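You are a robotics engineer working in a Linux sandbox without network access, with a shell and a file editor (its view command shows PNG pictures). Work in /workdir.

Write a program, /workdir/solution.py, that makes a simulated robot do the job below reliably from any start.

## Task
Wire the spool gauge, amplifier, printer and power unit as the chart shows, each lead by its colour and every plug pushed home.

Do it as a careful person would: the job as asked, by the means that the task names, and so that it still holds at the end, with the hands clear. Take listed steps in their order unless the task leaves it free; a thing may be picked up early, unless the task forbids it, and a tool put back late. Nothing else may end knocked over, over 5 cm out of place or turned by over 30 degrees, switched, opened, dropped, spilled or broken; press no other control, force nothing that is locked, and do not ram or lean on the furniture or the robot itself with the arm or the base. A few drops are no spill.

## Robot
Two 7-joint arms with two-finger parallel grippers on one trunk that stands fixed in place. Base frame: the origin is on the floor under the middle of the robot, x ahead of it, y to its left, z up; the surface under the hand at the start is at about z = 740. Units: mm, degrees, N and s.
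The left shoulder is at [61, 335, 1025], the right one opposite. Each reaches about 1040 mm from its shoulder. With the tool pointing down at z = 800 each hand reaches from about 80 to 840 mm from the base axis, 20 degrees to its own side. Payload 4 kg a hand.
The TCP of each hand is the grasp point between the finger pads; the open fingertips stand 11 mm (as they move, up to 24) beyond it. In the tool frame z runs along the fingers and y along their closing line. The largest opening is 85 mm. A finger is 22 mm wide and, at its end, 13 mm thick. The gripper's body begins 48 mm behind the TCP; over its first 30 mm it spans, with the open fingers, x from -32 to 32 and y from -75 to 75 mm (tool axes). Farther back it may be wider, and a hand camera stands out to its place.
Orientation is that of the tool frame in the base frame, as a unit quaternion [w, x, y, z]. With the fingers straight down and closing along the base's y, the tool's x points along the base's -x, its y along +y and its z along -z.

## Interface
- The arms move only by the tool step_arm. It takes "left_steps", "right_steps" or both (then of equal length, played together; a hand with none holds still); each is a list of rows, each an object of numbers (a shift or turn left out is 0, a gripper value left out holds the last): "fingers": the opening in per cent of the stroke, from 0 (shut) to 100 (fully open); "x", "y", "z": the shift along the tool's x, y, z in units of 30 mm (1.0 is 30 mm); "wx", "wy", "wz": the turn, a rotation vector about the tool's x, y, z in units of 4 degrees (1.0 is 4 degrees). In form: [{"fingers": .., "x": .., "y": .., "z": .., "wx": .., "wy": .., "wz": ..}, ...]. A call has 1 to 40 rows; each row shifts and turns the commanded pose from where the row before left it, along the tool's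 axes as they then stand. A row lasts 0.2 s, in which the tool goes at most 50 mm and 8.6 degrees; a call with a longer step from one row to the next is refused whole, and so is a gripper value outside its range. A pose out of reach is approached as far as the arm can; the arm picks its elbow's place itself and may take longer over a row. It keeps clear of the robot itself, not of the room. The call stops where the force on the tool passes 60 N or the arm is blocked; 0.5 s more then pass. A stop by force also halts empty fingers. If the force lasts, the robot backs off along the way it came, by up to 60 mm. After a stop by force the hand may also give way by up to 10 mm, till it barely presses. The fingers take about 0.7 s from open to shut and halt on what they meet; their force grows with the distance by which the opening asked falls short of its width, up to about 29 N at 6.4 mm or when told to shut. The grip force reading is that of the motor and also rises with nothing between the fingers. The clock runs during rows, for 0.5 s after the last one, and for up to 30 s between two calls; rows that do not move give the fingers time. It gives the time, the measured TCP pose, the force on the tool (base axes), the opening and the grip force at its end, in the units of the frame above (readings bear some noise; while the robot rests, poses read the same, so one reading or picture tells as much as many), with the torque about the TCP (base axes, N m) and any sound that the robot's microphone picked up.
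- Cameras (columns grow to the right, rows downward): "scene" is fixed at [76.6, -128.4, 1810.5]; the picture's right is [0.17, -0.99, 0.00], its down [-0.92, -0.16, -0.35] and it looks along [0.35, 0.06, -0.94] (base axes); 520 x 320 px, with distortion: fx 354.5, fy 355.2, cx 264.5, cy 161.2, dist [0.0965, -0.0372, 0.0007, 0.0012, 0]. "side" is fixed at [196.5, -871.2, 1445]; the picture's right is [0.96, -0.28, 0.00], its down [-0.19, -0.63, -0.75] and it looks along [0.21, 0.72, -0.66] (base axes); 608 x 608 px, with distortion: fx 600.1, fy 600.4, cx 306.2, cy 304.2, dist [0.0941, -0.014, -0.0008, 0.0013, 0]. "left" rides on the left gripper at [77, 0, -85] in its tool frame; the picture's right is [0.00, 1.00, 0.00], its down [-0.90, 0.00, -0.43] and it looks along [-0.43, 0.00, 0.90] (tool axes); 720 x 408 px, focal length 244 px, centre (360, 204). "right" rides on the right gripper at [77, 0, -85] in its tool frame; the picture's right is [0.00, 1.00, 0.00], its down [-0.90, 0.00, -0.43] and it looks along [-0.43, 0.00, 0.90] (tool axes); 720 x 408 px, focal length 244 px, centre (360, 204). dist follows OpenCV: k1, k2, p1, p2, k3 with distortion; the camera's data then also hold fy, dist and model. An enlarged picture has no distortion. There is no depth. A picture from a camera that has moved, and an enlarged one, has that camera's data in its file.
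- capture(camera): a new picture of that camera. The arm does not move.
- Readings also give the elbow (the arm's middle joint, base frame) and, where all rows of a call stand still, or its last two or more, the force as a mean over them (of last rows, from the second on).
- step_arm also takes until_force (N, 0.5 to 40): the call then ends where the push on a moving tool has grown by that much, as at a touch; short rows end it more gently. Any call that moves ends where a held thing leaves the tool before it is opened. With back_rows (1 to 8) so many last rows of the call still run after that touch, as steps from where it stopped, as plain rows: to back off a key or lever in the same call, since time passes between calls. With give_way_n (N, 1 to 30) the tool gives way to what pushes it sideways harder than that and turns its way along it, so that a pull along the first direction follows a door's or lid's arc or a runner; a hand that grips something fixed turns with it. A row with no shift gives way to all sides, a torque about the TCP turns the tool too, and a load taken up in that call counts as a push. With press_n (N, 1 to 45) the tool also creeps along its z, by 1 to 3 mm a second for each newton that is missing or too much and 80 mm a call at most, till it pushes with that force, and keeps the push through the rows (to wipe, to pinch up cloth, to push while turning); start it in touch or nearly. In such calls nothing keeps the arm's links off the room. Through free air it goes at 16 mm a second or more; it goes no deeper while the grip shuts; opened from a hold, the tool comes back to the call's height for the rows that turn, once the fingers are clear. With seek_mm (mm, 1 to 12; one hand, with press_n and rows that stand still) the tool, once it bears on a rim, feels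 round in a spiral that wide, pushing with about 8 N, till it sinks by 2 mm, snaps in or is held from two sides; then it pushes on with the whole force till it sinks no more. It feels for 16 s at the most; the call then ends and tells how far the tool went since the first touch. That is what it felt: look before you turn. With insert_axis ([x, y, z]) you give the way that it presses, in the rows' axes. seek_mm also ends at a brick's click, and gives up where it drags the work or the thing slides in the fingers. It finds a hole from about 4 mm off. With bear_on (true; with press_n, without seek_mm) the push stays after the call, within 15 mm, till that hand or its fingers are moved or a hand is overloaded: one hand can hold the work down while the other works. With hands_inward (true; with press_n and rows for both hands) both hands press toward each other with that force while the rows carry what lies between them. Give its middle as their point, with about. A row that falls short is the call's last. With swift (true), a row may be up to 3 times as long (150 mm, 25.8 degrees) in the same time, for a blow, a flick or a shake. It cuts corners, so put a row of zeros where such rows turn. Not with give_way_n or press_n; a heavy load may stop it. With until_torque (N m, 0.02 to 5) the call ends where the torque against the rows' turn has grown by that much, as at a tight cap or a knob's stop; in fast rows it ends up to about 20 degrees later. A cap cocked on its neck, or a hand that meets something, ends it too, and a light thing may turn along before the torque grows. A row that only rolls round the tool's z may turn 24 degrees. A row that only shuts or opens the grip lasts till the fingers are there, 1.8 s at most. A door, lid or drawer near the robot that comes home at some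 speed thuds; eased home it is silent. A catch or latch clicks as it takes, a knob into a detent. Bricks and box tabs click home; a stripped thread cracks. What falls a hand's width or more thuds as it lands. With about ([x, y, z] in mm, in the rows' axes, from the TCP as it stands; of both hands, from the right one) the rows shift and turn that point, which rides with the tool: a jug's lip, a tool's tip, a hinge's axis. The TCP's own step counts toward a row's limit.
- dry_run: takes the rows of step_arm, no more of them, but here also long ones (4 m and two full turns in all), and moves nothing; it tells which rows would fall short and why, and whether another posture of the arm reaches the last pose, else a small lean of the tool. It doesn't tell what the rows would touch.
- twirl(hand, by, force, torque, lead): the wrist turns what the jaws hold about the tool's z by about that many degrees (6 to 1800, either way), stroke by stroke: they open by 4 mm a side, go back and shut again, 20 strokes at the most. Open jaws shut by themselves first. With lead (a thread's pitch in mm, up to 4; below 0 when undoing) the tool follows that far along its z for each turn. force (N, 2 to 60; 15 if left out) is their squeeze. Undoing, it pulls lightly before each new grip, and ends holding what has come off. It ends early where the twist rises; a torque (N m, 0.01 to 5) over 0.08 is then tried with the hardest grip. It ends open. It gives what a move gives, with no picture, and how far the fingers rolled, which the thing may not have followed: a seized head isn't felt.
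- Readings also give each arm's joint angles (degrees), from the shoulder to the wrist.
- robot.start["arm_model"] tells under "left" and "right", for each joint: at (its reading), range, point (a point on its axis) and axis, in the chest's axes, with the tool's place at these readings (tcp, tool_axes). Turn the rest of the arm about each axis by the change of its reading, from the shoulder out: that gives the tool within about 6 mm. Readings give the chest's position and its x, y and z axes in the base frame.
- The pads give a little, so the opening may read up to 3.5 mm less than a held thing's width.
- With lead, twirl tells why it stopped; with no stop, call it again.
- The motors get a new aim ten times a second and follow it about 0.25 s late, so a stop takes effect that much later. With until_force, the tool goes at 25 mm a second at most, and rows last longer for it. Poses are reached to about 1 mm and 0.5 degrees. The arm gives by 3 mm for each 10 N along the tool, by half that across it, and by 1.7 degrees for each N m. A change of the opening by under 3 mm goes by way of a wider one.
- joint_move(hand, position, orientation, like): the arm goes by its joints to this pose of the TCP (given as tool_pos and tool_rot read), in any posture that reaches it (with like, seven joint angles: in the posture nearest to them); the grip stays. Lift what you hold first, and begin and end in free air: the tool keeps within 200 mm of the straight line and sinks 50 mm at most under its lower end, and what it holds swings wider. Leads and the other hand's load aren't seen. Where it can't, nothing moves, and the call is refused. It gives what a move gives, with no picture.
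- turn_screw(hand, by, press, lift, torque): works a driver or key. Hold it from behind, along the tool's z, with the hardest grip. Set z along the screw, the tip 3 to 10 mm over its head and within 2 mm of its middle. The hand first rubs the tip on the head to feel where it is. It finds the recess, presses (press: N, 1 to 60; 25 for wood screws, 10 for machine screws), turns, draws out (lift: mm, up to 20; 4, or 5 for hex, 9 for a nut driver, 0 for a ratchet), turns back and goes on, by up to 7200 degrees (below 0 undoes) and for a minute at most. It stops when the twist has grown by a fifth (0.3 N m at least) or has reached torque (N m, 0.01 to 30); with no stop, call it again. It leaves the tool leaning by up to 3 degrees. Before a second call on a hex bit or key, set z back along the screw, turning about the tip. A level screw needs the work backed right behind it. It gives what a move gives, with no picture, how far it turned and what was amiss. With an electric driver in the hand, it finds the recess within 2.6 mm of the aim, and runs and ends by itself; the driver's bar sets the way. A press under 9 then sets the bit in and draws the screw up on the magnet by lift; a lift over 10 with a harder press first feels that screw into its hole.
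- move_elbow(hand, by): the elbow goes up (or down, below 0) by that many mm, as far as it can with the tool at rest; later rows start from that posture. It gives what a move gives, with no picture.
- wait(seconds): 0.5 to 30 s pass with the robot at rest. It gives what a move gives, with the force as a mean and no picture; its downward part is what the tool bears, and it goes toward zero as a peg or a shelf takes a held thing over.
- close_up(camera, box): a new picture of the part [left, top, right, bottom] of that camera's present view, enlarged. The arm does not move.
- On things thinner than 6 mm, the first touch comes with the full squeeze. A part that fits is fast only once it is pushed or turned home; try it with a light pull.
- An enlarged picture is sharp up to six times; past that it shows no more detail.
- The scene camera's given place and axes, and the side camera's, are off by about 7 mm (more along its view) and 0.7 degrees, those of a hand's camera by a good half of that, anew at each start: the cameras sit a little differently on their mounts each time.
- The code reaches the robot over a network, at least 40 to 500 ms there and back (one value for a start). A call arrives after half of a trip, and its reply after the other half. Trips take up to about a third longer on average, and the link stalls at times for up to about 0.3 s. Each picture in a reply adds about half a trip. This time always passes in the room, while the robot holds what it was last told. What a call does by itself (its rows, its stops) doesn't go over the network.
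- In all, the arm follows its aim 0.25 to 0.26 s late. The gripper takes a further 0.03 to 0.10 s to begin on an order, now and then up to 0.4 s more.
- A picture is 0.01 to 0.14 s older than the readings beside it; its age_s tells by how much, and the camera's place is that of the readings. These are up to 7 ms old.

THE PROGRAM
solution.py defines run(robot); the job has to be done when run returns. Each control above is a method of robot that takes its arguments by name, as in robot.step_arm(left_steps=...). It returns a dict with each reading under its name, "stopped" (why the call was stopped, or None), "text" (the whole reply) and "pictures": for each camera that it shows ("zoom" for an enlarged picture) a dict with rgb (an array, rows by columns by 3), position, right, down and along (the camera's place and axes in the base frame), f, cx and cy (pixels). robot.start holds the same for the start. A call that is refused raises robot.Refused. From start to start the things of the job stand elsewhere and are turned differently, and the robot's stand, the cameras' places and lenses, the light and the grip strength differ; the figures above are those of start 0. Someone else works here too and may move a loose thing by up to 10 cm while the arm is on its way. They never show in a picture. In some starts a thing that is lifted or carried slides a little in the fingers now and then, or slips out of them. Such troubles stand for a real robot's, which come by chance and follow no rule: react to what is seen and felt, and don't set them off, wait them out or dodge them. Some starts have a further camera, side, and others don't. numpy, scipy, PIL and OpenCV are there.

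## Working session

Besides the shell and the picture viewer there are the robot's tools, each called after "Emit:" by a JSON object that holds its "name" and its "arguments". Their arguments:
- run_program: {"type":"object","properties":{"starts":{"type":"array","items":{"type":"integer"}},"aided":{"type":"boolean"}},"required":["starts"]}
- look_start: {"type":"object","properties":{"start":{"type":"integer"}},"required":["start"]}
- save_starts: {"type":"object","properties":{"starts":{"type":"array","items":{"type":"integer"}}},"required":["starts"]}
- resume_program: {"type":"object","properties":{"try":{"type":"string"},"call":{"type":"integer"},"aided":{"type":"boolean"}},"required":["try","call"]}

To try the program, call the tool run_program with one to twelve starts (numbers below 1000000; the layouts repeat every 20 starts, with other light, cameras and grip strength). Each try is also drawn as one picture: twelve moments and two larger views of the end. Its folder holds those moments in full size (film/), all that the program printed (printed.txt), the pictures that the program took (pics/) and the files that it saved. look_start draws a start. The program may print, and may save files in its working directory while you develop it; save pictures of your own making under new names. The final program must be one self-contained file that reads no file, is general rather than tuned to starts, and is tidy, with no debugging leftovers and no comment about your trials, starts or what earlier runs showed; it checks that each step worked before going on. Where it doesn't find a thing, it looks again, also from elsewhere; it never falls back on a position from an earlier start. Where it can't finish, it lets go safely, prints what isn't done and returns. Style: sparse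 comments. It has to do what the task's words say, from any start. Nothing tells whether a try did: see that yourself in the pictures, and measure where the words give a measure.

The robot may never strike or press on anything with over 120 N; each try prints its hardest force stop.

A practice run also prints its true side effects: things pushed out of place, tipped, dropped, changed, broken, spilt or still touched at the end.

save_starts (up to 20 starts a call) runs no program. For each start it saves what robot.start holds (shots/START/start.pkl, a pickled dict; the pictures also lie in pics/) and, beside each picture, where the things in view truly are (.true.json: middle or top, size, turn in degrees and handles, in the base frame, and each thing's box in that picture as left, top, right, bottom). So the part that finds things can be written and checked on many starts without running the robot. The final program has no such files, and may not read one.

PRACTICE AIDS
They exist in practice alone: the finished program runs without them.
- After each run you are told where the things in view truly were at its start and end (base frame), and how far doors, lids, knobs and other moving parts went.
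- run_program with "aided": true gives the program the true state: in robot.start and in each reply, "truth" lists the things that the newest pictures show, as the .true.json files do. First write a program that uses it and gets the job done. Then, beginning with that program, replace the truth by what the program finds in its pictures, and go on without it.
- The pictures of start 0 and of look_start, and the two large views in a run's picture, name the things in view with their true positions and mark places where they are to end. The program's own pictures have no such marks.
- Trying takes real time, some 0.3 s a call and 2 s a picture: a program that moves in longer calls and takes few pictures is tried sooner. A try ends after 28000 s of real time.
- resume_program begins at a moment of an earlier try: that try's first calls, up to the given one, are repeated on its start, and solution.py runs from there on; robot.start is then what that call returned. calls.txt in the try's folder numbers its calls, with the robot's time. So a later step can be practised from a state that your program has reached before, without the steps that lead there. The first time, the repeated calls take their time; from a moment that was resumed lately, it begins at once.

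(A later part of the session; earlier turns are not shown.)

```bash
cd /workdir && cat src/e_arms.py; sed -n 1,330p src/f_job.py
```

```text
# -------------------------------------------------------------------- arms

# A pose of a hand is [x, y, z, heading, tilt, roll].
CAMERA_IN_TOOL = np.array([77.0, 0.0, -85.0])
FINGER_REACH = 23.7
FINGER_HALF_WIDTH = 11.0
STROKE = 85.0
# Elbow out and wrist turned over: joint 7 then has room to both sides.
HOME_JOINTS = [-60, 45, -95, 90, -135, -95, -30]


def pose_of(position, heading, tilt=0.0, roll=0.0):
    return np.array([*position, heading, tilt, roll], float)


def moved(pose, shift):
    return pose + np.concatenate([shift, np.zeros(3)])


def tip_drop(tilt):
    """How far the lowest corner of the fingers lies under the TCP."""
    return FINGER_REACH * np.cos(np.radians(tilt)) + FINGER_HALF_WIDTH * np.sin(np.radians(tilt))


def hand_points(pose, gap):
    """Corners of the fingers, their links, the gripper's body and the camera."""
    corners = [(FINGER_HALF_WIDTH, gap / 2 + 13, FINGER_REACH), (14, gap / 2 + 22, 0),
               (14, gap / 2 + 33, -27), (20, 20, -22), (12, 56, -50), (12, 64, -68), (38, 40, -75),
               (38, 45, -150), (38, 45, -240)]
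    points = [(x * a, y * b, z) for x, y, z in corners for a in (-1, 1) for b in (-1, 0, 1)]
    points += [CAMERA_IN_TOOL + [20, y, 10] for y in (-25, 25)]
    return pose[:3] + np.array(points) @ tool_axes(*pose[3:]).T


def rows_between(poses):
    rows = []
    for a, b in zip(poses, poses[1:]):
        axes = tool_axes(*a[3:])
        shift = (b[:3] - a[:3]) @ axes / 30
        turn = Rotation.from_matrix(axes.T @ tool_axes(*b[3:])).as_rotvec(degrees=True) / 4
        rows.append(dict(zip(("x", "y", "z", "wx", "wy", "wz"), map(float, [*shift, *turn]))))
    return rows


def eased(poses, speed):
    """Poses one row apart along the path, with a soft start and end."""
    poses = np.array(poses)
    steps = np.diff(poses, axis=0)
    lengths = np.maximum(np.linalg.norm(steps[:, :3], axis=1) / speed,
                         np.linalg.norm(steps[:, 3:], axis=1) / min(7.5, speed / 4)) + 1e-6
    knots = np.concatenate([[0], np.cumsum(lengths)])
    count = 1
    while True:
        pace = np.minimum(1, np.minimum(np.arange(1, count + 1) / 2, np.arange(count, 0, -1) / 3))
        if pace.sum() >= knots[-1]:
            break
        count += 1
    along = np.concatenate([[0], np.cumsum(pace)]) * knots[-1] / pace.sum()
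    return np.array([np.interp(along, knots, column) for column in poses.T]).T


class Arms:
    """Moves the hands by poses, and takes their cameras' pictures."""

    def __init__(self, robot):
        self.robot, self.reply = robot, robot.start
        self.aim = {side: np.zeros(6) for side in SIDES}
        self.aim = {side: self.pose(side) for side in SIDES}
        self.fixes = {side: None for side in SIDES}
        self.postures = {}
        self.popped = False  # a plug was heard to come out

    def call(self, control, **arguments):
        reply = getattr(self.robot, control)(**arguments)
        self.popped = self.popped or "pop" in str(reply.get("heard"))
        return reply

    def pose(self, side):
        w, x, y, z = self.reply[side + "_tool_rot"]
        axes = Rotation.from_quat([x, y, z, w]).as_matrix() @ np.diag([-1.0, 1.0, -1.0])
        heading, roll, lean = Rotation.from_matrix(axes).as_euler("ZXY", degrees=True)
        before = self.aim[side][3]
        return pose_of(self.reply[side + "_tool_pos"], before + wrap(heading - before), -lean, roll)

    def distance(self, side, points):
        """How far these points lie from the arm's upright first axis."""
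        start = self.robot.start
        axis = np.add(start["chest position"], start["arm_model"][side]["point"][0])
        return np.linalg.norm((np.array(points) - axis)[:, :2], axis=1)

    def width(self, side):
        return self.reply[side + "_width"]

    def heard(self, sound):
        return sound in str(self.reply.get("heard"))

    def play(self, rows, **options):
        count = max(map(len, rows.values()))
        for i in range(0, count, 40):
            steps = {side + "_steps": (own + [{}] * count)[i:min(i + 40, count)]
                     for side, own in rows.items()}
            self.reply = self.call("step_arm", **steps, **options)
            if self.reply["stopped"]:
                break
        return not self.reply["stopped"]

    def move(self, paths, speed=45.0, gap=None, rest=0, **options):
        """Follows {side: [poses]}; true if every hand got to its last pose."""
        rows = {side: rows_between(eased([self.aim[side], *path], speed)) + [{}] * rest
                for side, path in paths.items()}
        if gap is not None:
            for own in rows.values():
                own[0]["fingers"] = float(np.clip(100 * gap / STROKE, 0, 100))
        done = self.play(rows, **options)
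        for side, path in paths.items():
            self.aim[side] = path[-1].copy()
            miss = np.abs(self.pose(side) - path[-1])
            short = miss[:3].max() > 8 or miss[3:].max() > 2.5
            if short or rest or self.reply["stopped"]:
                self.aim[side] = self.pose(side)
            done = done and not short
        return done

    def settle(self, *sides):
        for _ in range(4):
            before = [self.pose(side) for side in sides]
            self.play({side: [{}] for side in sides})
            if max(np.abs(self.pose(s) - b)[:3].max() for s, b in zip(sides, before)) < 0.35:
                break
        for side in sides:
            self.aim[side] = self.pose(side)

    def grip(self, side, gap):
        self.play({side: [{"fingers": float(100 * gap / STROKE)}]})
        return self.width(side)

    def press(self, side, direction, force, seek):
        """Feels for a hole along this direction and pushes in."""
        axis = direction @ tool_axes(*self.aim[side][3:])
        self.play({side: [{}] * 3}, press_n=force, seek_mm=seek, insert_axis=axis.tolist())
        self.aim[side] = self.pose(side)

    def can_follow(self, paths):
        rows = {}
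        for side, path in paths.items():
            poses = [self.aim[side]]
            for pose in path:
                pieces = int(np.abs(pose - poses[-1])[3] // 100) + 1
                poses.extend(np.linspace(poses[-1], pose, pieces + 1)[1:])
            rows[side] = rows_between(poses)
        count = max(map(len, rows.values()))
        try:
            reply = self.call("dry_run", **{side + "_steps": (own + [{}] * count)[:count]
                                            for side, own in rows.items()})
        except self.robot.Refused:
            return False
        return "would fall short" not in reply["text"]

    def in_posture(self, side):
        return self.reply[side + "_joint angles"][5] * HOME_JOINTS[5] > 0

    def take_posture(self, side, pose):
        x, y, z, w = Rotation.from_matrix(tool_axes(*pose[3:])).as_quat()
        try:
            self.reply = self.call(
                "joint_move", hand=side, position=[float(v) for v in pose[:3]],
                orientation=[float(v) for v in (w, x, y, z)], like=HOME_JOINTS)
        except self.robot.Refused:
            return False
        self.aim[side] = pose.copy()
        self.aim[side] = self.pose(side)
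        return not self.reply["stopped"]

    def keep_posture(self, side, pose):
        """The elbow creeps inward as an arm works; called at one pose, this sets it out again."""
        angles = np.array(self.reply[side + "_joint angles"])
        if np.abs(angles - self.postures.get(side, np.inf)).max() > 12 \
                and self.take_posture(side, pose):
            self.postures[side] = np.array(self.reply[side + "_joint angles"])

    def look(self, side, points=None, box=None):
        """A view from this hand's camera, enlarged to these points or this box."""
        if points is not None:
            pose = self.pose(side)
            axes = tool_axes(*pose[3:])
            mount = dict(self.robot.start["pictures"][side],
                         position=pose[:3] + axes @ CAMERA_IN_TOOL, right=axes[:, 1],
                         down=axes @ unit([-0.9, 0, -0.43]), along=axes @ unit([-0.43, 0, 0.9]))
            uv = View(mount, self.fixes[side]).project(points).reshape(-1, 2)
            box = [*uv.min(0), *uv.max(0)]
        if box is None:
            return View(self.call("capture", camera=side)["pictures"][side], self.fixes[side])
        height, width = self.robot.start["pictures"][side]["rgb"].shape[:2]
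        low = np.clip(box[:2], 0, [width - 40, height - 40])
        high = np.clip(box[2:], low + 40, [width, height])
        reply = self.call("close_up", camera=side, box=[int(v) for v in (*low, *high)])
        return View(reply["pictures"]["zoom"], self.fixes[side])



# --------------------------------------------------------------------- job

TILT = 8.0  # the lean keeps the fingers' links off a unit's face
GRIP_BACK = 4.0  # the pads hold a plug this far behind its middle
GRIP_HEIGHT = tip_drop(TILT) + 0.8
OVER_CABLE = 2 * CABLE
TRAVEL_HEIGHT = 125.0
CARRY_HEIGHT = 100.0
DRAG_HEIGHT = 55.0
GRIP_WIDTHS = {"round": 14.8, "small": 12.9, "flat": 18.1, "on edge": 12.0}
HELD_SCORES = {"round": 0.75, "small": 0.62, "flat": 0.42}
WATCH_PLACES = {"left": (-190, 330, 355), "right": (-190, -290, 355)}
# Along the row, the leads to the gauge belong left of this, the others right of it.
DIVIDE = socket_offsets("amplifier")["DATA"] + SOCKET_PITCH / 2
MOST_ROUNDS = 70


class CannotFinish(Exception):
    pass


def other(side):
    return "left" if side == "right" else "right"


def heading_of(vector):
    return np.degrees(np.arctan2(vector[..., 1], vector[..., 0]))


def open_gap(plug):
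    return 2 * plug.half + 9


def among(plug, plugs):
    return any(p.colour == plug.colour and np.linalg.norm(p.middle - plug.middle) < 14
               for p in plugs)


def finger_lift(near, plug):
    """How high the fingers must stay for the cables beside the plug; None if it is covered."""
    def share(layer, xs, ys):
        return near.at(layer, plug.at([[(x, y, 0) for x in xs for y in ys]])).mean()

    along = np.arange(-GRIP_BACK - 14, -GRIP_BACK + 14.1)
    body = np.arange(1 - plug.half, plug.half - 0.9)
    beside = np.arange(plug.half + 1.5, plug.half + 17)
    lift = 0.0
    for colour, layer in near.layers.items():
        own = colour == plug.colour
        for sign in (-1, 1):
            ys = sign * beside[4 if own or colour == "black" else 0:]
            if share(layer, along, ys) < 0.04:
                continue
            thick = cv2.erode(layer, np.ones((15, 15)))
            if share(thick, along, ys + 3 * sign) > 0.02 \
                    or (not own and share(layer, along, body) > 0.05):
                return None
            lift = OVER_CABLE
    return lift


class Hold:
    """How a plug sits in a hand."""

    def __init__(self, side, plug, pose):
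        self.side, self.colour, self.kind = side, plug.colour, plug.kind
        self.gap = open_gap(plug)
        self.offset = (plug.middle - pose[:3]) @ tool_axes(*pose[3:])
        self.offset[1] = 0
        self.level_tilt = pose[4] - plug.pitch

    def plug(self, pose):
        return Plug(self.colour, pose[:3] + tool_axes(*pose[3:]) @ self.offset, pose[3],
                    pose[4] - self.level_tilt, kind=self.kind)

    def pose(self, middle, heading, roll=0.0):
        tilt = np.clip(self.level_tilt, 3, 22)
        return pose_of(middle - tool_axes(heading, tilt, roll) @ self.offset, heading, tilt, roll)


class Wiring:
    """Draws the leads to their sides, then plugs in the inner ends, then the outer ends.

    The inner ends are those at the amplifier. In that order the leads seldom hook each other.
    """

    def __init__(self, robot):
        self.arms = Arms(robot)
        self.station = self.survey = None
        self.wiring = {}  # colour: (inner socket, outer socket)
        self.ends = {}  # colour: {open socket: the loose plug that belongs in it}
        self.table_tones = {}
        self.seated = {}  # socket: (hand that looked, where the plug was seen)
        self.setbacks = dict.fromkeys(COLOURS, 0)  # failed steps since a lead's last good one
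        self.draws_left = dict.fromkeys(COLOURS, 2)
        self.snags = []  # plugs whose pick failed where they lay
        self.phantoms = []  # what looked like a plug from afar only
        self.tried = []  # places where a cable was towed or raked

    def run(self):
        self.turn_wrists_over()
        self.find_units()
        self.read_wiring()
        for _ in range(MOST_ROUNDS):
            if self.open_sockets() and not self.arms.popped:
                self.next_step()
            elif self.inspect_all() and not self.open_sockets():
                return
        raise CannotFinish("too many tries")

    # ---- getting to know the room

    def turn_wrists_over(self):
        for x, y, z in [(390, 300, 1120), (430, 380, 1100), (360, 440, 1140), (470, 300, 1080)] * 2:
            poses = {side: pose_of([x, y * sign, z], 0) for side, sign in SIDES.items()}
            waiting = [side for side in SIDES if not self.arms.in_posture(side)]
            if waiting:
                self.arms.move({side: [poses[side]] for side in SIDES}, gap=STROKE, rest=1)
            for side in waiting:
                self.arms.take_posture(side, poses[side])

    def camera_pose(self, target, heading, back=170.0, up=170.0, tilt=29.0):
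        """Puts the camera behind and above this place in the row of sockets."""
        heading += self.station.heading
        camera = self.station.world([0, target, SOCKET_HEIGHT + up]) - ahead(heading) * back
        return pose_of(camera - tool_axes(heading, tilt) @ CAMERA_IN_TOOL, heading, tilt)

    def shoot_row(self, targets, heading, **stand):
        self.arms.move({s: [self.camera_pose(targets[s], heading, **stand)] for s in SIDES}, rest=1)
        self.arms.settle(*SIDES)
        return [(s, self.arms.look(s, box=[120, 10, 600, 282]).picture) for s in SIDES]

    def find_amplifier(self):
        for side, x, y in [("right", 430, -200), ("right", 350, -120), ("left", 430, 150),
                           ("right", 500, -300), ("left", 350, 300)]:
            away = pose_of([390, 420 * SIDES[other(side)], 1120], 0)
            self.arms.move({side: [pose_of([x, y, 1080], 0, 22)], other(side): [away]}, rest=1)
            station = find_amplifier(self.arms.look(side))
            if station:
                return station
        raise CannotFinish("the amplifier was not found")

    def find_units(self):
        station = self.station = self.find_amplifier()
        shots = []
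        for left, right in [(220, -200), (330, -320), (140, -400), (420, -140)]:
            new = self.shoot_row({"left": left, "right": right}, 0, back=200, up=150, tilt=29)
            shots += new
            for name in [n for n in UNITS if n not in station.middles]:
                middle = find_unit([View(picture) for _, picture in new], station, name)
                if middle is not None:
                    station.middles[name] = middle
            if len(station.middles) == len(UNITS):
                break
        else:
            raise CannotFinish("not every unit was found")
        row = station.local(list(station.middles.values()))[:, 1]
        for heading in (-35, 35):
            shots += self.shoot_row({"left": row.max() - 30, "right": row.min() + 90}, heading)
        shots += self.shoot_row({"left": 130, "right": row.min() + 30}, 0)
        self.survey = Survey(self.watch())
        self.station.outline = table_outline(self.survey.maps)
        self.station, self.arms.fixes = calibrate(shots, station, self.feel_table())
        self.station.outline = table_outline(self.watch())

    def feel_table(self):
        """The table's height, from two touches on bare places that agree."""
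        heights = []
        for place in [(-240, -480), (-130, -420), (-200, -300), (-130, -150), (-240, -50)]:
            spot = self.survey.free_spot(self.station.world([*place, 0]))
            pose = pose_of(spot + UP * tip_drop(TILT), self.station.heading, TILT)
            self.arms.move({"right": [moved(pose, UP * 70), moved(pose, UP * 20)]}, gap=24, rest=1)
            if not self.arms.move({"right": [moved(pose, -UP * 20)]}, speed=3, until_force=4):
                heights = sorted([*heights, self.arms.pose("right")[2] - tip_drop(TILT)])
            self.arms.move({"right": [moved(pose, UP * 70)]})
            if len(heights) > 1 and heights[1] - heights[0] < 1.3:
                return np.mean(heights[:2])
        raise CannotFinish("the table was not felt")

    def read_wiring(self):
        chart = self.station.world([[x, y, z] for x, z in ((150, 60), (280, 300))
                                    for y in (-230, 230)])
        for side, place, tilt in [("right", (-110, 0, 340), 44), ("right", (-150, -50, 340), 40),
                                  ("left", (-110, 30, 340), 42), ("right", (-70, 0, 380), 38)]:
            pose = pose_of(self.station.world(place), self.station.heading, tilt)
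            self.arms.move({side: [pose], other(side): [self.aside(other(side))]},
                           gap=STROKE, rest=1)
            wiring = read_chart(self.arms.look(side, chart))
            if wiring:
                self.wiring = {colour: sorted(keys, key=lambda key: key[0] != "amplifier")
                               for colour, keys in wiring.items()}
                return
        raise CannotFinish("the chart could not be read")

    def watch_pose(self, side):
        return pose_of(self.station.world(WATCH_PLACES[side]), self.station.heading)

    def aside(self, side):
        return pose_of([400, 520 * SIDES[side], self.station.table_z + 355], 0)

    def watch(self, shift=(0, 0, 0)):
        """A map of the table from each hand."""
        self.arms.move({s: [moved(self.watch_pose(s), shift)] for s in SIDES}, rest=2)
        if not any(shift):
            for side in SIDES:
                self.arms.keep_posture(side, self.watch_pose(side))
        maps = [Map(self.arms.look(s, box=[130, 0, 590, 240]), self.station,
                    (-400, -700), (0, 700), 1.25) for s in SIDES]
        self.table_tones = {side: m.table for side, m in zip(SIDES, maps)}
        return maps

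    def look_around(self):
        """Finds the loose plugs; looks from elsewhere too if one is missing."""
        maps = []
        for shift in [(0, 0, 0), (50, 90, -60), (-40, -110, 0)]:
            maps += self.watch(shift)
            self.survey = Survey(maps)
            self.ends = {colour: self.loose_plugs(colour) for colour in self.wiring}
            if sum(map(len, self.ends.values())) == len(self.open_sockets()):
                break

    # ---- choosing what to do

    def open_sockets(self, colour=None):
        return [key for c, keys in self.wiring.items() for key in keys
                if key not in self.seated and colour in (None, c)]

    def side_of(self, colour):
        """1 for a lead that runs to the left of the amplifier, -1 for one to the right."""
        return np.sign(self.station.local(self.station.socket(*self.wiring[colour][1]))[1])

    def loose_plugs(self, colour):
        def misfit(plug, key):
            outward = ahead(plug.heading) @ self.station.axes[:, 1] * self.side_of(colour)
            return np.linalg.norm(plug.middle - self.station.socket(*key)) \
                + 150 * outward * (1 if key[0] == "amplifier" else -1)

        sockets = self.open_sockets(colour)
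        if not sockets:
            return {}
        plugs = [p for p in self.survey.plugs(colour) if not among(p, self.phantoms)]
        plugs = plugs[:len(sockets)]
        costs = np.reshape([misfit(p, key) for p in plugs for key in sockets], (-1, len(sockets)))
        return {sockets[k]: plugs[i] for i, k in zip(*linear_sum_assignment(costs))}

    def steps_for(self, colour):
        """(rank, action) for what could be done next with this lead; low ranks come first."""
        (inner, outer), ends, side = self.wiring[colour], self.ends[colour], self.side_of(colour)
        beside = [c for c in self.wiring if self.side_of(c) == side and c != colour]
        opposite = [c for c in self.wiring if self.side_of(c) != side]
        places = {key: self.station.local(plug.middle) for key, plug in ends.items()}
        clear = {key for key, plug in ends.items() if plug.score > 0.62}
        steps = []
        if inner not in self.seated and outer in clear and self.draws_left[colour] and (
                inner not in clear or (places[inner][1] - DIVIDE) * side < -15):
            depth = -np.mean([places[key][0] for key in clear])
            on_top = any(self.survey.covers(colour, c) for c in beside if len(self.ends[c]) == 2)
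            steps.append((depth + 50 * on_top, partial(self.draw_out, ends[outer])))
        if inner in ends:
            depth = -places[inner][0]
            pinned = any(self.survey.covers(c, colour) for c in opposite)
            rank = max(depth - 60, 170 + depth / 10) + 400 * len(steps) + 1000 * pinned
            steps.append((rank + 150 * (inner not in clear),
                          partial(self.connect, ends[inner], inner)))
        if outer in ends:
            early = any(self.wiring[c][0] not in self.seated for c in [colour, *beside])
            rank = 600 + abs(self.station.local(self.station.socket(*outer))[1]) + 2000 * early
            steps.append((rank + 400 * (outer not in clear),
                          partial(self.connect, ends[outer], outer)))
        if len(ends) < len(self.open_sockets(colour)):
            steps.append((590 if inner in self.seated else 1500,
                          partial(self.fetch_lost_end, colour)))
        steps.sort(key=lambda step: step[0])
        stuck = self.setbacks[colour] - 3
        if steps and stuck > 0:
            return [(steps[0][0] + 150 * stuck, steps[(stuck + 1) // 2 % len(steps)][1])]
        return steps

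    def next_step(self):
        self.look_around()
        steps = [(*step, colour) for colour in self.wiring for step in self.steps_for(colour)]
        _, action, colour = min(steps, key=lambda step: step[0])
        self.setbacks[colour] = 0 if action() else self.setbacks[colour] + 1

    # ---- moving about

    def has_room(self, pose, gap):
        return self.station.clearance(hand_points(pose, gap)).min() > 2

    def reach(self, heading, poses_for, sides):
        """The first (hand, heading) with which all these poses can be reached, or None."""
        heading = self.station.heading + wrap(heading - self.station.heading)
        headings = [heading] + [heading - 360 * np.sign(heading)] * bool(abs(heading) > 110)
        for turned in headings:
            for side in sides:
                if self.arms.can_follow({side: poses_for(turned),
                                         other(side): [self.aside(other(side))]}):
                    return side, turned
        return None

    def sides_for(self, *points):
        """The hands, the handier first: an arm folds up badly close to its own foot."""
        def effort(side):
            distances = self.arms.distance(side, points)
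            return max(400 - distances.min(), 0) + 3 * max(distances.max() - 680, 0) \
                + 0.1 * distances.mean()
        return sorted(SIDES, key=effort)

    def go_over(self, side, pose, gap):
        """Brings this hand over the pose at travel height, and the other one out of the way."""
        paths = {side: [self.raised(pose)], other(side): [self.aside(other(side))]}
        if np.linalg.norm((self.arms.aim[other(side)] - pose)[:3]) < 280:
            self.arms.move({other(side): paths[other(side)]})
        return self.arms.move(paths, gap=gap, rest=2)

    def raised(self, pose, height=TRAVEL_HEIGHT):
        return moved(pose, UP * (self.station.table_z + height - pose[2]))

    def lower(self, side, pose):
        """Goes down gently to the pose; gives the height at which the hand came to rest over it."""
        start = self.arms.aim[side]
        if np.abs(start - moved(pose, UP * 25)).max() > 2:
            over = moved(pose, UP * max(25, start[2] - pose[2] - 25))
            self.arms.move({side: [over, moved(pose, UP * 25)]}, speed=35, rest=1)
        if not self.arms.move({side: [pose]}, speed=4, until_force=4):
            self.arms.move({side: [moved(self.arms.aim[side], UP * 0.8)]}, speed=4)
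        return self.arms.pose(side)[2] - pose[2]
```

```bash
cd /workdir && sed -n 330,710p src/f_job.py
```

```text
    def let_go(self, side, gap):
        self.arms.grip(side, gap)
        pose = self.arms.aim[side]
        self.arms.move({side: [moved(pose, UP * 20), self.raised(pose, 140)]}, speed=35, rest=1)

    # ---- picking a plug up

    def grip_pose(self, plug, heading=None):
        heading = plug.heading if heading is None else heading
        back = GRIP_BACK + (GRIP_HEIGHT - plug.height) * np.tan(np.radians(TILT))
        return self.raised(pose_of(plug.middle - ahead(heading) * back, heading, TILT), GRIP_HEIGHT)

    def plan_pick(self, plug, goal):
        """(hand, its heading, whether it can go on to the goal), or None."""
        def picking(heading, *after):
            grip = self.grip_pose(plug, heading)
            return [self.raised(grip), grip, self.raised(grip), *after]

        if among(plug, self.snags) or not self.station.on_table(plug.middle, 10):
            return None
        sides = self.sides_for(plug.middle, goal[:3])
        for turn, after in [(0, [goal]), (0, []), (180, [])]:
            plan = self.has_room(self.grip_pose(plug, plug.heading + turn), open_gap(plug)) \
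                and self.reach(plug.heading + turn, lambda h: picking(h, *after), sides)
            if plan:
                return *plan, bool(after)
        return None

    def take(self, plug, goal):
        """A hold on the plug by a hand that reaches the goal; else it betters the plug's place."""
        for _ in range(3):
            plan = self.plan_pick(plug, goal)
            if not plan:
                break
            side, heading, direct = plan
            self.go_over(side, moved(self.grip_pose(plug, heading), ahead(heading) * 20),
                         open_gap(plug))
            seen, near = self.look_closely(side, plug)
            if seen is None:
                self.phantoms.append(plug)
                return None
            turn = wrap(seen.heading - plug.heading)
            settled = np.linalg.norm(seen.middle - plug.middle) < 20 and abs(turn) < 25
            plug, target = seen, Plug(seen.colour, seen.middle, heading + turn, kind=seen.kind)
            if not settled or not self.has_room(self.grip_pose(target), open_gap(plug)):
                continue
            lift = finger_lift(near, target)
            if lift is None:
                break
            hold = self.pick(side, target, lift)
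            if hold is None:
                self.snags.append(plug)
            elif hold.kind == "on edge":
                self.lay_flat(hold)
            elif direct:
                return hold
            else:
                self.set_aside(hold, plug, goal[:3], wrap(target.heading - plug.heading))
            return None
        self.shift_lead(plug)
        return None

    def look_closely(self, side, guess):
        """The plug as the hand above it sees it (or None), and a map of what lies around it."""
        view = self.arms.look(side, guess.at([[x, y, 0] for x in (-55, 55) for y in (-60, 60)]))
        centre = self.station.local(guess.middle)[:2]
        near = Map(view, self.station, centre - 90, centre + 90, 0.5)
        rough = [p for p in near.plugs(guess.colour)
                 if np.linalg.norm(p.middle - guess.middle) < 50][:1]
        kinds = [kind_of(guess.colour)] + ["on edge"] * (kind_of(guess.colour) == "flat")
        starts = [Plug(p.colour, view.onto(p.middle, self.station.table_z + PLUG_SIZES[kind][1]),
                       p.heading + turn, kind=kind)
                  for p in distinct([*rough, guess], 3) for turn in (0, 180) for kind in kinds]
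        fits = [fit_plug(view, self.table_tones[side], p, [5, 2, 0.7, 4, 2]) for p in starts]
        best = max(fits, key=lambda plug: plug.score)
        return best if rough or best.score > 0.6 else None, near

    def holds(self, hold):
        return abs(self.arms.width(hold.side) - GRIP_WIDTHS[hold.kind]) < 1.1

    def pick(self, side, plug, lift):
        pose = self.grip_pose(plug)
        kinds = ["flat", "on edge"] if kind_of(plug.colour) == "flat" else [plug.kind]
        for height in sorted({lift, OVER_CABLE}):
            if height + self.lower(side, moved(pose, UP * height)) > OVER_CABLE + 1.6:
                break
            self.arms.grip(side, 0)
            for kind in kinds:
                lying = self.raised(pose_of(plug.middle, 0), PLUG_SIZES[kind][1])[:3]
                hold = Hold(side, Plug(plug.colour, lying, plug.heading, kind=kind),
                            self.arms.pose(side))
                if self.holds(hold):
                    return hold
            self.arms.grip(side, open_gap(plug))
        self.let_go(side, open_gap(plug))
        return None

    def carry(self, hold, target, height=CARRY_HEIGHT):
        """Lifts the plug and takes it round in front of the units; true if it is still held."""
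        top = self.raised(self.arms.aim[hold.side], height)
        back = max(0, self.station.local(top[:3])[0] + 80)
        path = [top, moved(top, -self.station.axes[:, 0] * back), target]
        self.arms.move({hold.side: path}, speed=30, rest=2)
        return self.holds(hold)

    def put_down(self, hold, spot, turn=0.0, height=CARRY_HEIGHT):
        """Lays the plug on the spot, turned by that much from the sockets' direction."""
        plug = hold.plug(self.arms.aim[hold.side])
        pose = hold.pose(spot + UP * (plug.height + 1.5), self.station.heading + turn)
        held = self.carry(hold, self.raised(pose, height), height)
        if held:
            self.lower(hold.side, pose)
        self.let_go(hold.side, hold.gap)
        return held

    def set_aside(self, hold, origin, goal, twist=0.0):
        """Lays the plug down half way to the goal; twist is the hand's turn against the plug."""
        turn = wrap(origin.heading - self.station.heading) / 2
        spot = self.survey.free_spot((origin.middle + goal) / 2, hold.colour)
        self.put_down(hold, spot, wrap(turn + twist))

    def lay_flat(self, hold):
        """Rolls a flat plug that stands on edge over, each time the other way."""
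        side = hold.side
        plug = hold.plug(self.arms.aim[side])
        spot = self.survey.free_spot(plug.middle, plug.colour)
        sign = 1 if self.setbacks[hold.colour] % 2 else -1
        for roll in (55 * sign, -55 * sign, 0):
            pose = hold.pose(spot + UP * 27, plug.heading, roll)
            path = [self.raised(self.arms.aim[side], DRAG_HEIGHT), moved(pose, UP * 25), pose]
            if not roll or self.has_room(pose, hold.gap) and self.arms.can_follow({side: path}):
                break
        self.arms.move({side: path}, speed=25, rest=1)
        self.arms.grip(side, hold.gap)
        away = moved(pose, -40 * tool_axes(*pose[3:])[:, 2])
        upright = self.raised(pose_of(away[:3], plug.heading, TILT))
        self.arms.move({side: [away, upright]}, speed=30, rest=1)

    def draw_out(self, plug):
        """Draws a lead by its outer plug until its inner plug lies on its own side."""
        sign, lane = self.side_of(plug.colour), self.station.local(plug.middle)[0]
        end = self.station.world([lane, DIVIDE + sign * (20 + LEAD_LENGTHS[plug.kind]), 0])
        spot = self.survey.free_spot(end, plug.colour, self.station.axes[:, 1] * sign)
        goal = pose_of(spot + UP * GRIP_HEIGHT, self.station.heading + 70 * sign, TILT)
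        hold = self.take(plug, goal)
        done = bool(hold) and self.put_down(hold, spot, 70 * sign, DRAG_HEIGHT)
        self.draws_left[plug.colour] -= done
        return done

    # ---- plugging in

    def connect(self, plug, key):
        socket = self.station.socket(*key)
        goal = pose_of(socket + UP * 18 - self.station.axes[:, 0] * 15, self.station.heading, TILT)
        self.draws_left[plug.colour] = 0
        hold = self.take(plug, goal)
        return bool(hold) and self.deliver(hold, key)

    def check_hold(self, hold):
        """The hold as the hand's camera shows it, or None if it is no good for plugging in."""
        pose = self.arms.pose(hold.side)
        expected = hold.plug(pose)
        expected.half -= 0.3  # the pads hide its edges
        view = self.arms.look(hold.side, expected.at([[-45, -15, 0], [50, 15, 0]]))
        seen = fit_plug(view, self.table_tones[hold.side], expected, [3, 1, 1.5, 1, 4])
        if seen.score < HELD_SCORES[hold.kind] - 0.05 * self.setbacks[hold.colour]:
            return None
        if abs(seen.pitch - expected.pitch) < 3.5 \
                and np.linalg.norm(seen.middle - expected.middle) < 2.8:
            return hold
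        hold = Hold(hold.side, seen, pose)
        return hold if abs(hold.level_tilt - TILT) < 13 and hold.offset[0] < 0.5 else None

    def deliver(self, hold, key):
        side, socket, axis = hold.side, self.station.socket(*key), self.station.axes[:, 0]

        def before(distance, height=0.0):
            middle = socket - axis * (BODY + PLUG_SIZES[hold.kind][2] + distance) + UP * height
            return hold.pose(middle, self.station.heading)

        origin = hold.plug(self.arms.aim[side])
        held = self.carry(hold, before(65, 35))
        for seek in (4, 7):
            checked = held and self.check_hold(hold)
            if not checked:
                break
            hold = checked
            self.arms.move({side: [before(14, 8), before(7)]}, speed=20, rest=1)
            self.arms.move({side: [before(3)]}, speed=6, rest=1)
            if self.holds(hold) and self.push_home(hold, seek):
                self.let_go(side, hold.gap)
                return self.confirm(side, hold.colour, key)
            self.arms.move({side: [moved(self.arms.aim[side], -axis * 22), before(65, 35)]},
                           speed=15, rest=2)
            held = self.holds(hold)
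        if held:
            self.set_aside(hold, origin, socket - axis * 140)
        else:
            self.let_go(side, hold.gap)
        return False

    def push_home(self, hold, seek):
        """True once the plug is heard to snap in."""
        self.arms.press(hold.side, self.station.axes[:, 0], 22, seek)
        if self.arms.reply["stopped"] and self.holds(hold) and not self.arms.heard("snap"):
            self.arms.press(hold.side, self.station.axes[:, 0], 28, 1)
        return self.arms.heard("snap")

    def look_at_socket(self, side, colour, key):
        """The plug of this colour that stands in the socket, or None."""
        socket = self.station.socket(*key)
        home = Plug(colour, socket - self.station.axes[:, 0] * BODY, self.station.heading)
        for shift in [(-30, 0, 0), (0, 35, 0)]:
            pose = pose_of(socket + self.station.axes @ shift, self.station.heading, TILT)
            self.arms.move({side: [self.raised(pose, 140)]}, rest=2)
            view = self.arms.look(side, home.at([[-45, -40, 0], [25, 40, 0]]))
            plug = fit_plug(view, self.table_tones[side], home, [4, 1.2, 0.3, 1, 1], with_pin=False)
            if plug.score > 0.55:
                return plug
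        return None

    def confirm(self, side, colour, key):
        plug = self.look_at_socket(side, colour, key)
        if plug:
            self.seated[key] = side, plug.middle
            self.station.taken.add(key)
        return plug is not None

    def inspect_all(self):
        """Looks at every seated plug again, and pushes home any that has worked loose."""
        colours = {key: colour for colour, keys in self.wiring.items() for key in keys}
        axis, sound = self.station.axes[:, 0], True
        self.arms.popped = False
        for side in SIDES:
            own = [key for key, (hand, _) in self.seated.items() if hand == side]
            self.arms.move({other(side): [self.aside(other(side))]})
            for key in sorted(own, key=lambda k: -SIDES[side] * self.station.socket(*k)[1]):
                plug = self.look_at_socket(side, colours[key], key)
                if plug and (self.seated[key][1] - plug.middle) @ axis < 1.5:
                    continue
                sound = False
                del self.seated[key]
                self.station.taken.discard(key)
                if plug:
                    self.reseat(side, plug, key)
        return sound

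    def reseat(self, side, plug, key):
        pose = moved(self.grip_pose(plug), UP * (SOCKET_HEIGHT - plug.height - 2))
        self.arms.grip(side, open_gap(plug))
        self.lower(side, pose)
        self.arms.grip(side, 0)
        hold = Hold(side, plug, self.arms.pose(side))
        self.arms.move({side: [moved(self.arms.aim[side], -self.station.axes[:, 0] * 22)]}, speed=8)
        self.arms.popped = False
        self.deliver(hold, key)

    # ---- moving a lead whose plug cannot be gripped

    def shift_lead(self, plug):
        self.snags = [p for p in self.snags if p.colour != plug.colour]
        boot = plug.at([-BODY - 9, 0, 0])
        path = self.survey.trace(plug.colour, boot, plug.heading + 180, 420)
        path = np.concatenate([plug.at([[-x, 0, 0] for x in (0, 6, 12, 18)]), path])
        cramped = self.station.local(plug.middle)[0] > -70
        done = cramped and (self.tow(plug.colour, path[:22], 400) or self.rake(path[:30]))
        if not (done or self.tow(plug.colour, path)):
            self.phantoms.append(plug)

    def fetch_lost_end(self, colour):
        """Shifts the cable where it goes out of sight."""
        self.phantoms = [p for p in self.phantoms if p.colour != colour]
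        known = [self.station.socket(*key) for key in self.wiring[colour] if key in self.seated] \
            + [plug.middle for plug in self.ends[colour].values()] + [self.station.world([0, 0, 0])]
        self.tow(colour, self.survey.trace_back(colour, known[0]))

    def may_back_up(self, colour, start, direction):
        """False if the stiff cable, moved this way, could push its far plug off the table."""
        for plug in self.ends[colour].values():
            if np.linalg.norm((plug.middle - start)[:2]) > 80:
                return self.station.on_table(plug.middle + 80 * direction, 25)
        return len(self.open_sockets(colour)) < 2 or not self.station.on_table(start, 100)

    def drawback(self, point):
        """A cost for setting the fingers down where they were before, or among hanging cables."""
        x, y, _ = self.station.local(point)
        rows = [self.station.local(self.station.socket(*key))[1] for key in self.seated]
        return 300 * sum(np.linalg.norm((point - p)[:2]) < 22 for p in self.tried[-6:]) \
            + 3 * max(0, x + 125) * any(abs(y - row) < 50 for row in rows)

    def tow(self, colour, path, most_cost=np.inf):
        """Grips the cable near the start of the path, and draws that end to a free place."""
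        gap, others = 20, self.survey.others(colour)
        pads = np.array([[(x, y, 0) for x in range(-14, 15, 2) for y in range(-24, 25, 2)]], float)
        spots = []
        for i in range(7, len(path) - 2):
            heading = heading_of(path[i - 2] - path[i + 2])
            heading -= 180 * round((heading - self.station.heading) / 180)
            pose = self.raised(pose_of(path[i], heading), FINGER_REACH + 0.8)
            clutter = self.survey.grid.at(others, path[i] + pads @ frame(heading).T).mean()
            cost = 6 * i + 7000 * clutter + self.drawback(path[i])
            if cost < most_cost and self.has_room(pose, gap) and self.station.on_table(path[i], 10):
                spots.append((cost, pose))
        for _, pose in sorted(spots, key=lambda spot: spot[0])[:24:2]:
            pull = unit((pose[:3] - path[0]) * [1, 1, 0])
            if not self.may_back_up(colour, path[0], pull):
                pull = -pull
            end = moved(pose, (self.survey.free_spot(path[0] + pull * 55, colour, pull) - path[0])
                        * [1, 1, 0])
            while not (self.has_room(end, gap) and self.station.on_table(end[:3], 25)) \
                    and np.linalg.norm(end - pose) > 30:
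                end = pose + 0.85 * (end - pose)
            plan = self.reach(pose[3], lambda _: [self.raised(pose), pose, end],
                              self.sides_for(pose[:3]))
            if not plan:
                continue
            side = plan[0]
            self.tried.append(pose[:3])
            self.go_over(side, pose, gap)
            if self.lower(side, pose) < 2.5 and 1 < self.arms.grip(side, 0) < 9:
                path = [moved(pose, UP * 20 + pull * 15), moved(end, UP * 20), moved(end, UP * 4)]
                guard = {"until_force": 7} if self.seated else {}
                self.arms.move({side: path}, speed=20, **guard)
            self.let_go(side, gap)
            return True
        return False

    def rake(self, path):
        """Sets the shut fingers down between the lead and the units, and draws the lead away."""
        tilt, axis = 22.0, self.station.axes[:, 0]
        axes = tool_axes(self.station.heading, tilt)
        corner = axes @ [FINGER_HALF_WIDTH, 0, FINGER_REACH]
        nearest = -2 * FINGER_HALF_WIDTH * np.cos(np.radians(tilt)) - 2.5
        spots = []
        for i, (x, y, _) in enumerate(self.station.local(path)):
            wanted = x + 4 + np.interp(i, [3, 7], [9, CABLE])
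            pose = pose_of(self.station.world([min(wanted + 2, nearest), y, 0]) - corner,
                           self.station.heading, tilt)
            cost = 6 * i + 25 * max(0, wanted - nearest) + self.drawback(pose[:3])
            if cost < 600 and all(self.has_room(moved(pose, UP * z), 0) for z in (20, 40)):
                spots.append((cost, pose))
        for _, pose in sorted(spots, key=lambda spot: spot[0])[:6]:
            plan = self.reach(pose[3], lambda _: [self.raised(pose), pose], self.sides_for(pose[:3]))
            if not plan:
                continue
            side = plan[0]
            self.tried.append(pose[:3])
            self.go_over(side, pose, 0)
            if self.lower(side, moved(pose, -UP)) < 18:
                down = moved(self.arms.aim[side], -UP * 1.5)
                distance = np.clip(self.station.local(down[:3])[0] + 92, 30, None)
                self.arms.move({side: [down, moved(down, -axis * distance)]}, speed=8)
            self.let_go(side, 0)
            return True
        return False

    # ---- the end

    def withdraw(self):
        if not self.station:
            return
        for side in SIDES:
            if self.arms.pose(side)[2] < self.station.table_z + 135:
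                self.arms.aim[side] = self.arms.pose(side)
                self.let_go(side, 28)
        self.arms.move({side: [self.watch_pose(side)] for side in SIDES}, rest=1)


def run(robot):
    job = Wiring(robot)
    try:
        job.run()
    except (CannotFinish, robot.Refused) as trouble:
        print("Not finished:", trouble)
        for name, label in job.open_sockets():
            print(f"No plug is home in socket {label} of the {name}.")
    job.withdraw()
```

```bash
cd /workdir && cat dev/log.py dev/sum.sh dev/tr.sh dev/top.py dev/ed.py dev/build.sh; cat src/c_chart.py
```

```text
# ---- development wrapper
import pickle as _pk, time as _tm, traceback as _tb
np.set_printoptions(precision=1,suppress=True,linewidth=200)
class _Log:
    def __init__(s,robot):
        s.r=robot;s.start=robot.start;s.Refused=robot.Refused;s.f=open('log.pkl','wb');s.t=open('trace.txt','w');s.n=0;s.truth=robot.start.get('truth');s.stack=[''];s.time=0
        s.dump('start',{},robot.start)
    def dump(s,name,kw,r):
        r2=dict(r);r2['pictures']={k:dict(p,rgb=cv2.imencode('.png',p['rgb'])[1]) for k,p in r.get('pictures',{}).items()}
        _pk.dump((s.n,name,s.stack[-1],kw,r2),s.f);s.f.flush()
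    def note(s,*a):
        print(*a,file=s.t,flush=True)
    def __getattr__(s,name):
        def call(**kw):
            s.n+=1
            try: r=getattr(s.r,name)(**kw)
            except s.Refused as e:
                s.note('   #',s.n,name,'REFUSED',e);raise
            if r.get('truth'): s.truth=r['truth']
            s.dump(name,kw,r)
            if 't' in r:
                s.time=r['t']
                hs=[h for h in SIDES if h+'_steps' in kw or kw.get('hand')==h]
                s.note('   #',s.n,name,r['t'],*[f"{h[0]} {r[h+'_tool_pos']} F{r[h+'_contact_force']} w{r[h+'_width']} q{[int(a) for a in r[h+'_joint angles']]}" for h in hs],[l[:110] for l in r['text'].split('\n') if not l.startswith(('left_','right_','t:','chest','left joints','right joints'))] or '')
            elif name=='dry_run': s.note('   #',s.n,name,r['text'][:200].replace('\n',' '))
            else: s.note('   #',s.n,name,kw.get('camera'),s.stack[-1])
            return r
        return call
def _fmt(a):
    if isinstance(a,Plug): return f'<{a.colour} {a.middle} h{a.heading:.0f} p{a.pitch:.1f} s{a.score:.2f}{" EDGE"*(a.kind=="on edge")}>'
    if isinstance(a,Hold): return f'<{a.side[0]} hold {a.offset} lt{a.level_tilt:.1f}>'
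    if isinstance(a,Station): return f'<{np.array(list(a.middles.values())).tolist() and np.round(list(a.middles.values()),1).tolist()} h{a.heading:.2f} {a.outline}>'
    if isinstance(a,(tuple,list)): return '('+' '.join(map(_fmt,a))+')'
    if isinstance(a,dict): return '{'+' '.join(f'{k}:{_fmt(v)}' for k,v in a.items())+'}'
    if isinstance(a,np.ndarray): return str(a) if a.size<8 else f'array{a.shape}'
    if isinstance(a,float): return f'{a:.1f}'
    if isinstance(a,(str,int,bool,np.bool_,type(None))): return str(a)
    return ''
def _spy(owner,name,enter=True):
    f=owner[name] if isinstance(owner,dict) else getattr(owner,name)
    def g(*a,**k):
        d='.'*len(LOG.stack)
        if enter:
            LOG.note(d,f'[{LOG.n} {LOG.time:.0f}s]',name,*map(_fmt,a))
            LOG.stack.append(name+' '+next((x.colour for x in a if hasattr(x,'colour')),next((x for x in a if isinstance(x,str) and x in COLOURS),'')))
        try: r=f(*a,**k)
        finally:
            if enter: LOG.stack.pop()
        if r is not None and not (isinstance(r,list) and not r) or name in('finger_lift','check_hold','look_at_socket','pick'): LOG.note(d,' ',name,'->',_fmt(r),*([_fmt(a[2])] if name=='fit_plug' else []))
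        if name in('calibrate',): _pk.dump(([{k:v for k,v in vars(r[0]).items()},r[1]]),open('cal.pkl','wb'))
        return r
    if isinstance(owner,dict): owner[name]=g
    else: setattr(owner,name,g)
for _n in 'find_units shoot_row read_wiring watch connect draw_out lay_flat look_closely pick put_down set_aside check_hold deliver push_home look_at_socket inspect_all reseat shift_lead fetch_lost_end tow rake'.split():
    if hasattr(Wiring,_n): _spy(Wiring,_n)
for _n in 'feel_table lower carry loose_plugs may_back_up'.split(): _spy(Wiring,_n,False)
for _n in 'calibrate finger_lift table_outline read_chart fit_plug'.split(): _spy(globals(),_n,False)
def _steps(self,colour,f=Wiring.steps_for):
    r=f(self,colour)
    if r: LOG.note('   # steps',colour,[(int(a),b.func.__name__ if 0 else getattr(b,'keywords',0) and 0 or len(b.args)) for a,b in r])
    return r
Wiring.steps_for=_steps
_run=run
MOST_ROUNDS=50
def run(robot):
    global LOG
    LOG=_Log(robot)
    try: _run(LOG)
    except Exception: LOG.note(_tb.format_exc());raise
    LOG.note('end',LOG.n,LOG.time,'cpu',_tm.process_time())
#!/bin/bash
for r in /workdir/runs/$1_*; do echo "$(basename $r) snaps $(grep -c 'heard: snap' $r/trace.txt) pop $(grep -c 'heard: pop' $r/trace.txt) thud $(grep -c thud $r/trace.txt) $(grep -v '^   #' $r/trace.txt | grep -o '\] \(connect\|draw_out\|tow\|rake\|set_aside\|lay_flat\|reseat\|fetch_lost_end\|inspect_all\|push_home\|check_hold\|untangle\)' | sort | uniq -c | awk '{printf "%s=%s ",$3,$1}') $(tail -1 $r/trace.txt | cut -d' ' -f2,3)"; done
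#!/bin/sh
# short trace
grep -v '^   #' runs/$1/trace.txt | grep -v 'loose_plugs\|fit_plug\|shoot_row\|watch\|carry -> True\|look_at_socket  \|check_hold  \|look_closely  \|lower -> -\?0\|push_home  \|connect ->\|deliver ->\|pick  \|deliver  \|table_outline\|read_\|push_home -> True' | cut -c1-130 | sed 's/p0.0 //; s/  */ /g'
"""python3 dev/top.py RUN from to [cols] [every] : top-down mosaics of the watch pictures"""
import sys; sys.path.insert(0,'/workdir/dev')
from rl import *
run=sys.argv[1];a,b=int(sys.argv[2]),int(sys.argv[3]);cols=int(sys.argv[4]) if len(sys.argv)>4 else 3
every=int(sys.argv[5]) if len(sys.argv)>5 else 1
g=src();L=load(run)
sv,fixes=pickle.load(open(f'/workdir/runs/{run}/cal.pkl','rb'))
st=g['Station'](sv['middles'],sv['heading'])
P=[p for p in pics(L,('watch',)) if a<=p[0]<=b]
pairs=[(p,q) for p,q in zip(P,P[1:]) if p[2]=='left' and q[2]=='right' and q[0]==p[0]+1][::every]
step=1.9 if cols>2 else 1.3
x,y=np.meshgrid(np.arange(sv['middles']['amplifier'][0]+50,sv['middles']['amplifier'][0]-380,-step),np.arange(560,-640,-step),indexing='ij')
grid=np.stack([x,y,0*x+746],-1)
ims=[];labs=[]
for p,q in pairs:
    o=[]
    for r in (p,q):
        v=g['View'](r[3],fixes[r[2]]); o.append((v.sample(v.rgb,grid)*v.shows(grid)[...,None],np.linalg.norm(grid-v.position,axis=-1)+1e4*~v.shows(grid)))
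    ims.append(np.where((o[0][1]<o[1][1])[...,None],o[0][0],o[1][0])[...,::-1].astype(np.uint8).copy());labs.append(str(q[0]))
mont(ims,cols,'/workdir/v/m.png',1,labs)
print(len(ims))
def sub(path, old, new):
    s=open(path).read(); assert s.count(old)==1,(path,old[:60],s.count(old)); open(path,'w').write(s.replace(old,new))
def between(path,a,b,new):
    s=open(path).read(); i=s.index(a); j=s.index(b,i); open(path,'w').write(s[:i]+new+s[j:])
D='src/d_plugs.py';F='src/f_job.py';B='src/b_units.py';E='src/e_arms.py';A='src/a_head.py';C='src/c_chart.py'
#!/bin/sh
cd /workdir
if [ "$1" = final ]; then cat src/[a-y]_*.py > solution.py; else cat src/[a-y]_*.py $1 dev/log.py > solution.py; fi
python3 -c "exec(compile(open('/workdir/solution.py').read(),'solution.py','exec'))" && wc -l solution.py


# ------------------------------------------------------------------- chart

GLYPHS = {
    "A": "..#.. .###. .#.#. .#.#. .###. ##.## #...#",
    "B": "####. #..## #..## ####. #...# #...# ####.",
    "C": ".###. ##.## #.... #.... #.... ##.## .###.",
    "D": "####. #..## #...# #...# #...# #..## ####.",
    "1": ".##.. ###.. ..#.. ..#.. ..#.. ..#.. #####",
    "2": ".###. ##.## ...## ..##. .##.. ##... #####",
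    "3": ".###. #..## ...## ..##. ...## #..## .###.",
    "4": "..##. ..##. .#.#. #..#. ##### ...#. ...#.",
}


def name_glyphs(patches, names):
    """Gives each patch of ink one of the names, or None if that is not plain."""
    shapes = [[c == "#" for c in GLYPHS[n].replace(" ", "")] for n in names]
    inks = [cv2.resize(p, (5, 7), interpolation=cv2.INTER_AREA).ravel() for p in patches]
    match = np.corrcoef(inks, shapes)[:len(inks), len(inks):]
    rows, columns = linear_sum_assignment(-match)
    return [names[c] for c in columns] if match[rows, columns].min() > 0.55 else None


def read_chart(view):
    """{colour: [(unit, socket), (unit, socket)]}, or None if the chart is not legible."""
    rgb = np.ascontiguousarray(view.rgb[::-1, ::-1])
    tone = tones(rgb)
    tone -= np.median(tone.reshape(-1, 3), 0)
    paper = cv2.morphologyEx(tone[..., 2], cv2.MORPH_CLOSE, np.ones((15, 15)))
    ink = (paper - tone[..., 2] > 0.55).astype(np.uint8)
    _, parts, boxes, centres = cv2.connectedComponentsWithStats(ink)
    colours = [c for c in COLOURS if c not in PLUG_KINDS]
    ends = []
    for colour in colours:
        bars, count = ndimage.label(likeness(tone, colour) > 0.7)
        if not count:
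            return None
        y, x = np.nonzero(bars == 1 + np.bincount(bars.ravel())[1:].argmax())
        length = max(np.ptp(x), 1)
        along = (centres[:, 0] - x.min()) / length
        rise = (np.polyval(np.polyfit(x, y, 1), centres[:, 0]) - centres[:, 1]) / length
        width, height = boxes[:, 2] / length, boxes[:, 3] / length
        letter = (np.abs(rise - 0.04) < 0.05) & (np.abs(height - 0.11) < 0.04) & (width > 0.04)
        words = [letter & (along > -0.5) & (along < 0), letter & (along > 1) & (along < 2.15)]
        if not all(w.any() for w in words):
            return None
        last = [np.where(w, along, -9).argmax() for w in words]
        ends.append([(parts[ndimage.find_objects(parts)[k - 1]] == k).astype(np.float32)
                     for k in last])
    letters = name_glyphs([e[0] for e in ends], "ABCD")
    digits = name_glyphs([e[1] for e in ends], "1234")
    if not (letters and digits):
        return None
    wiring = {c: [("gauge", a), ("amplifier", b)] for c, a, b in zip(colours, letters, digits)}
    for colour, kind in PLUG_KINDS.items():
        wiring[colour] = [(name, label) for name, (sockets, _) in UNITS.items()
                          for label in sockets if sockets[label] == kind]
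    return wiring
```

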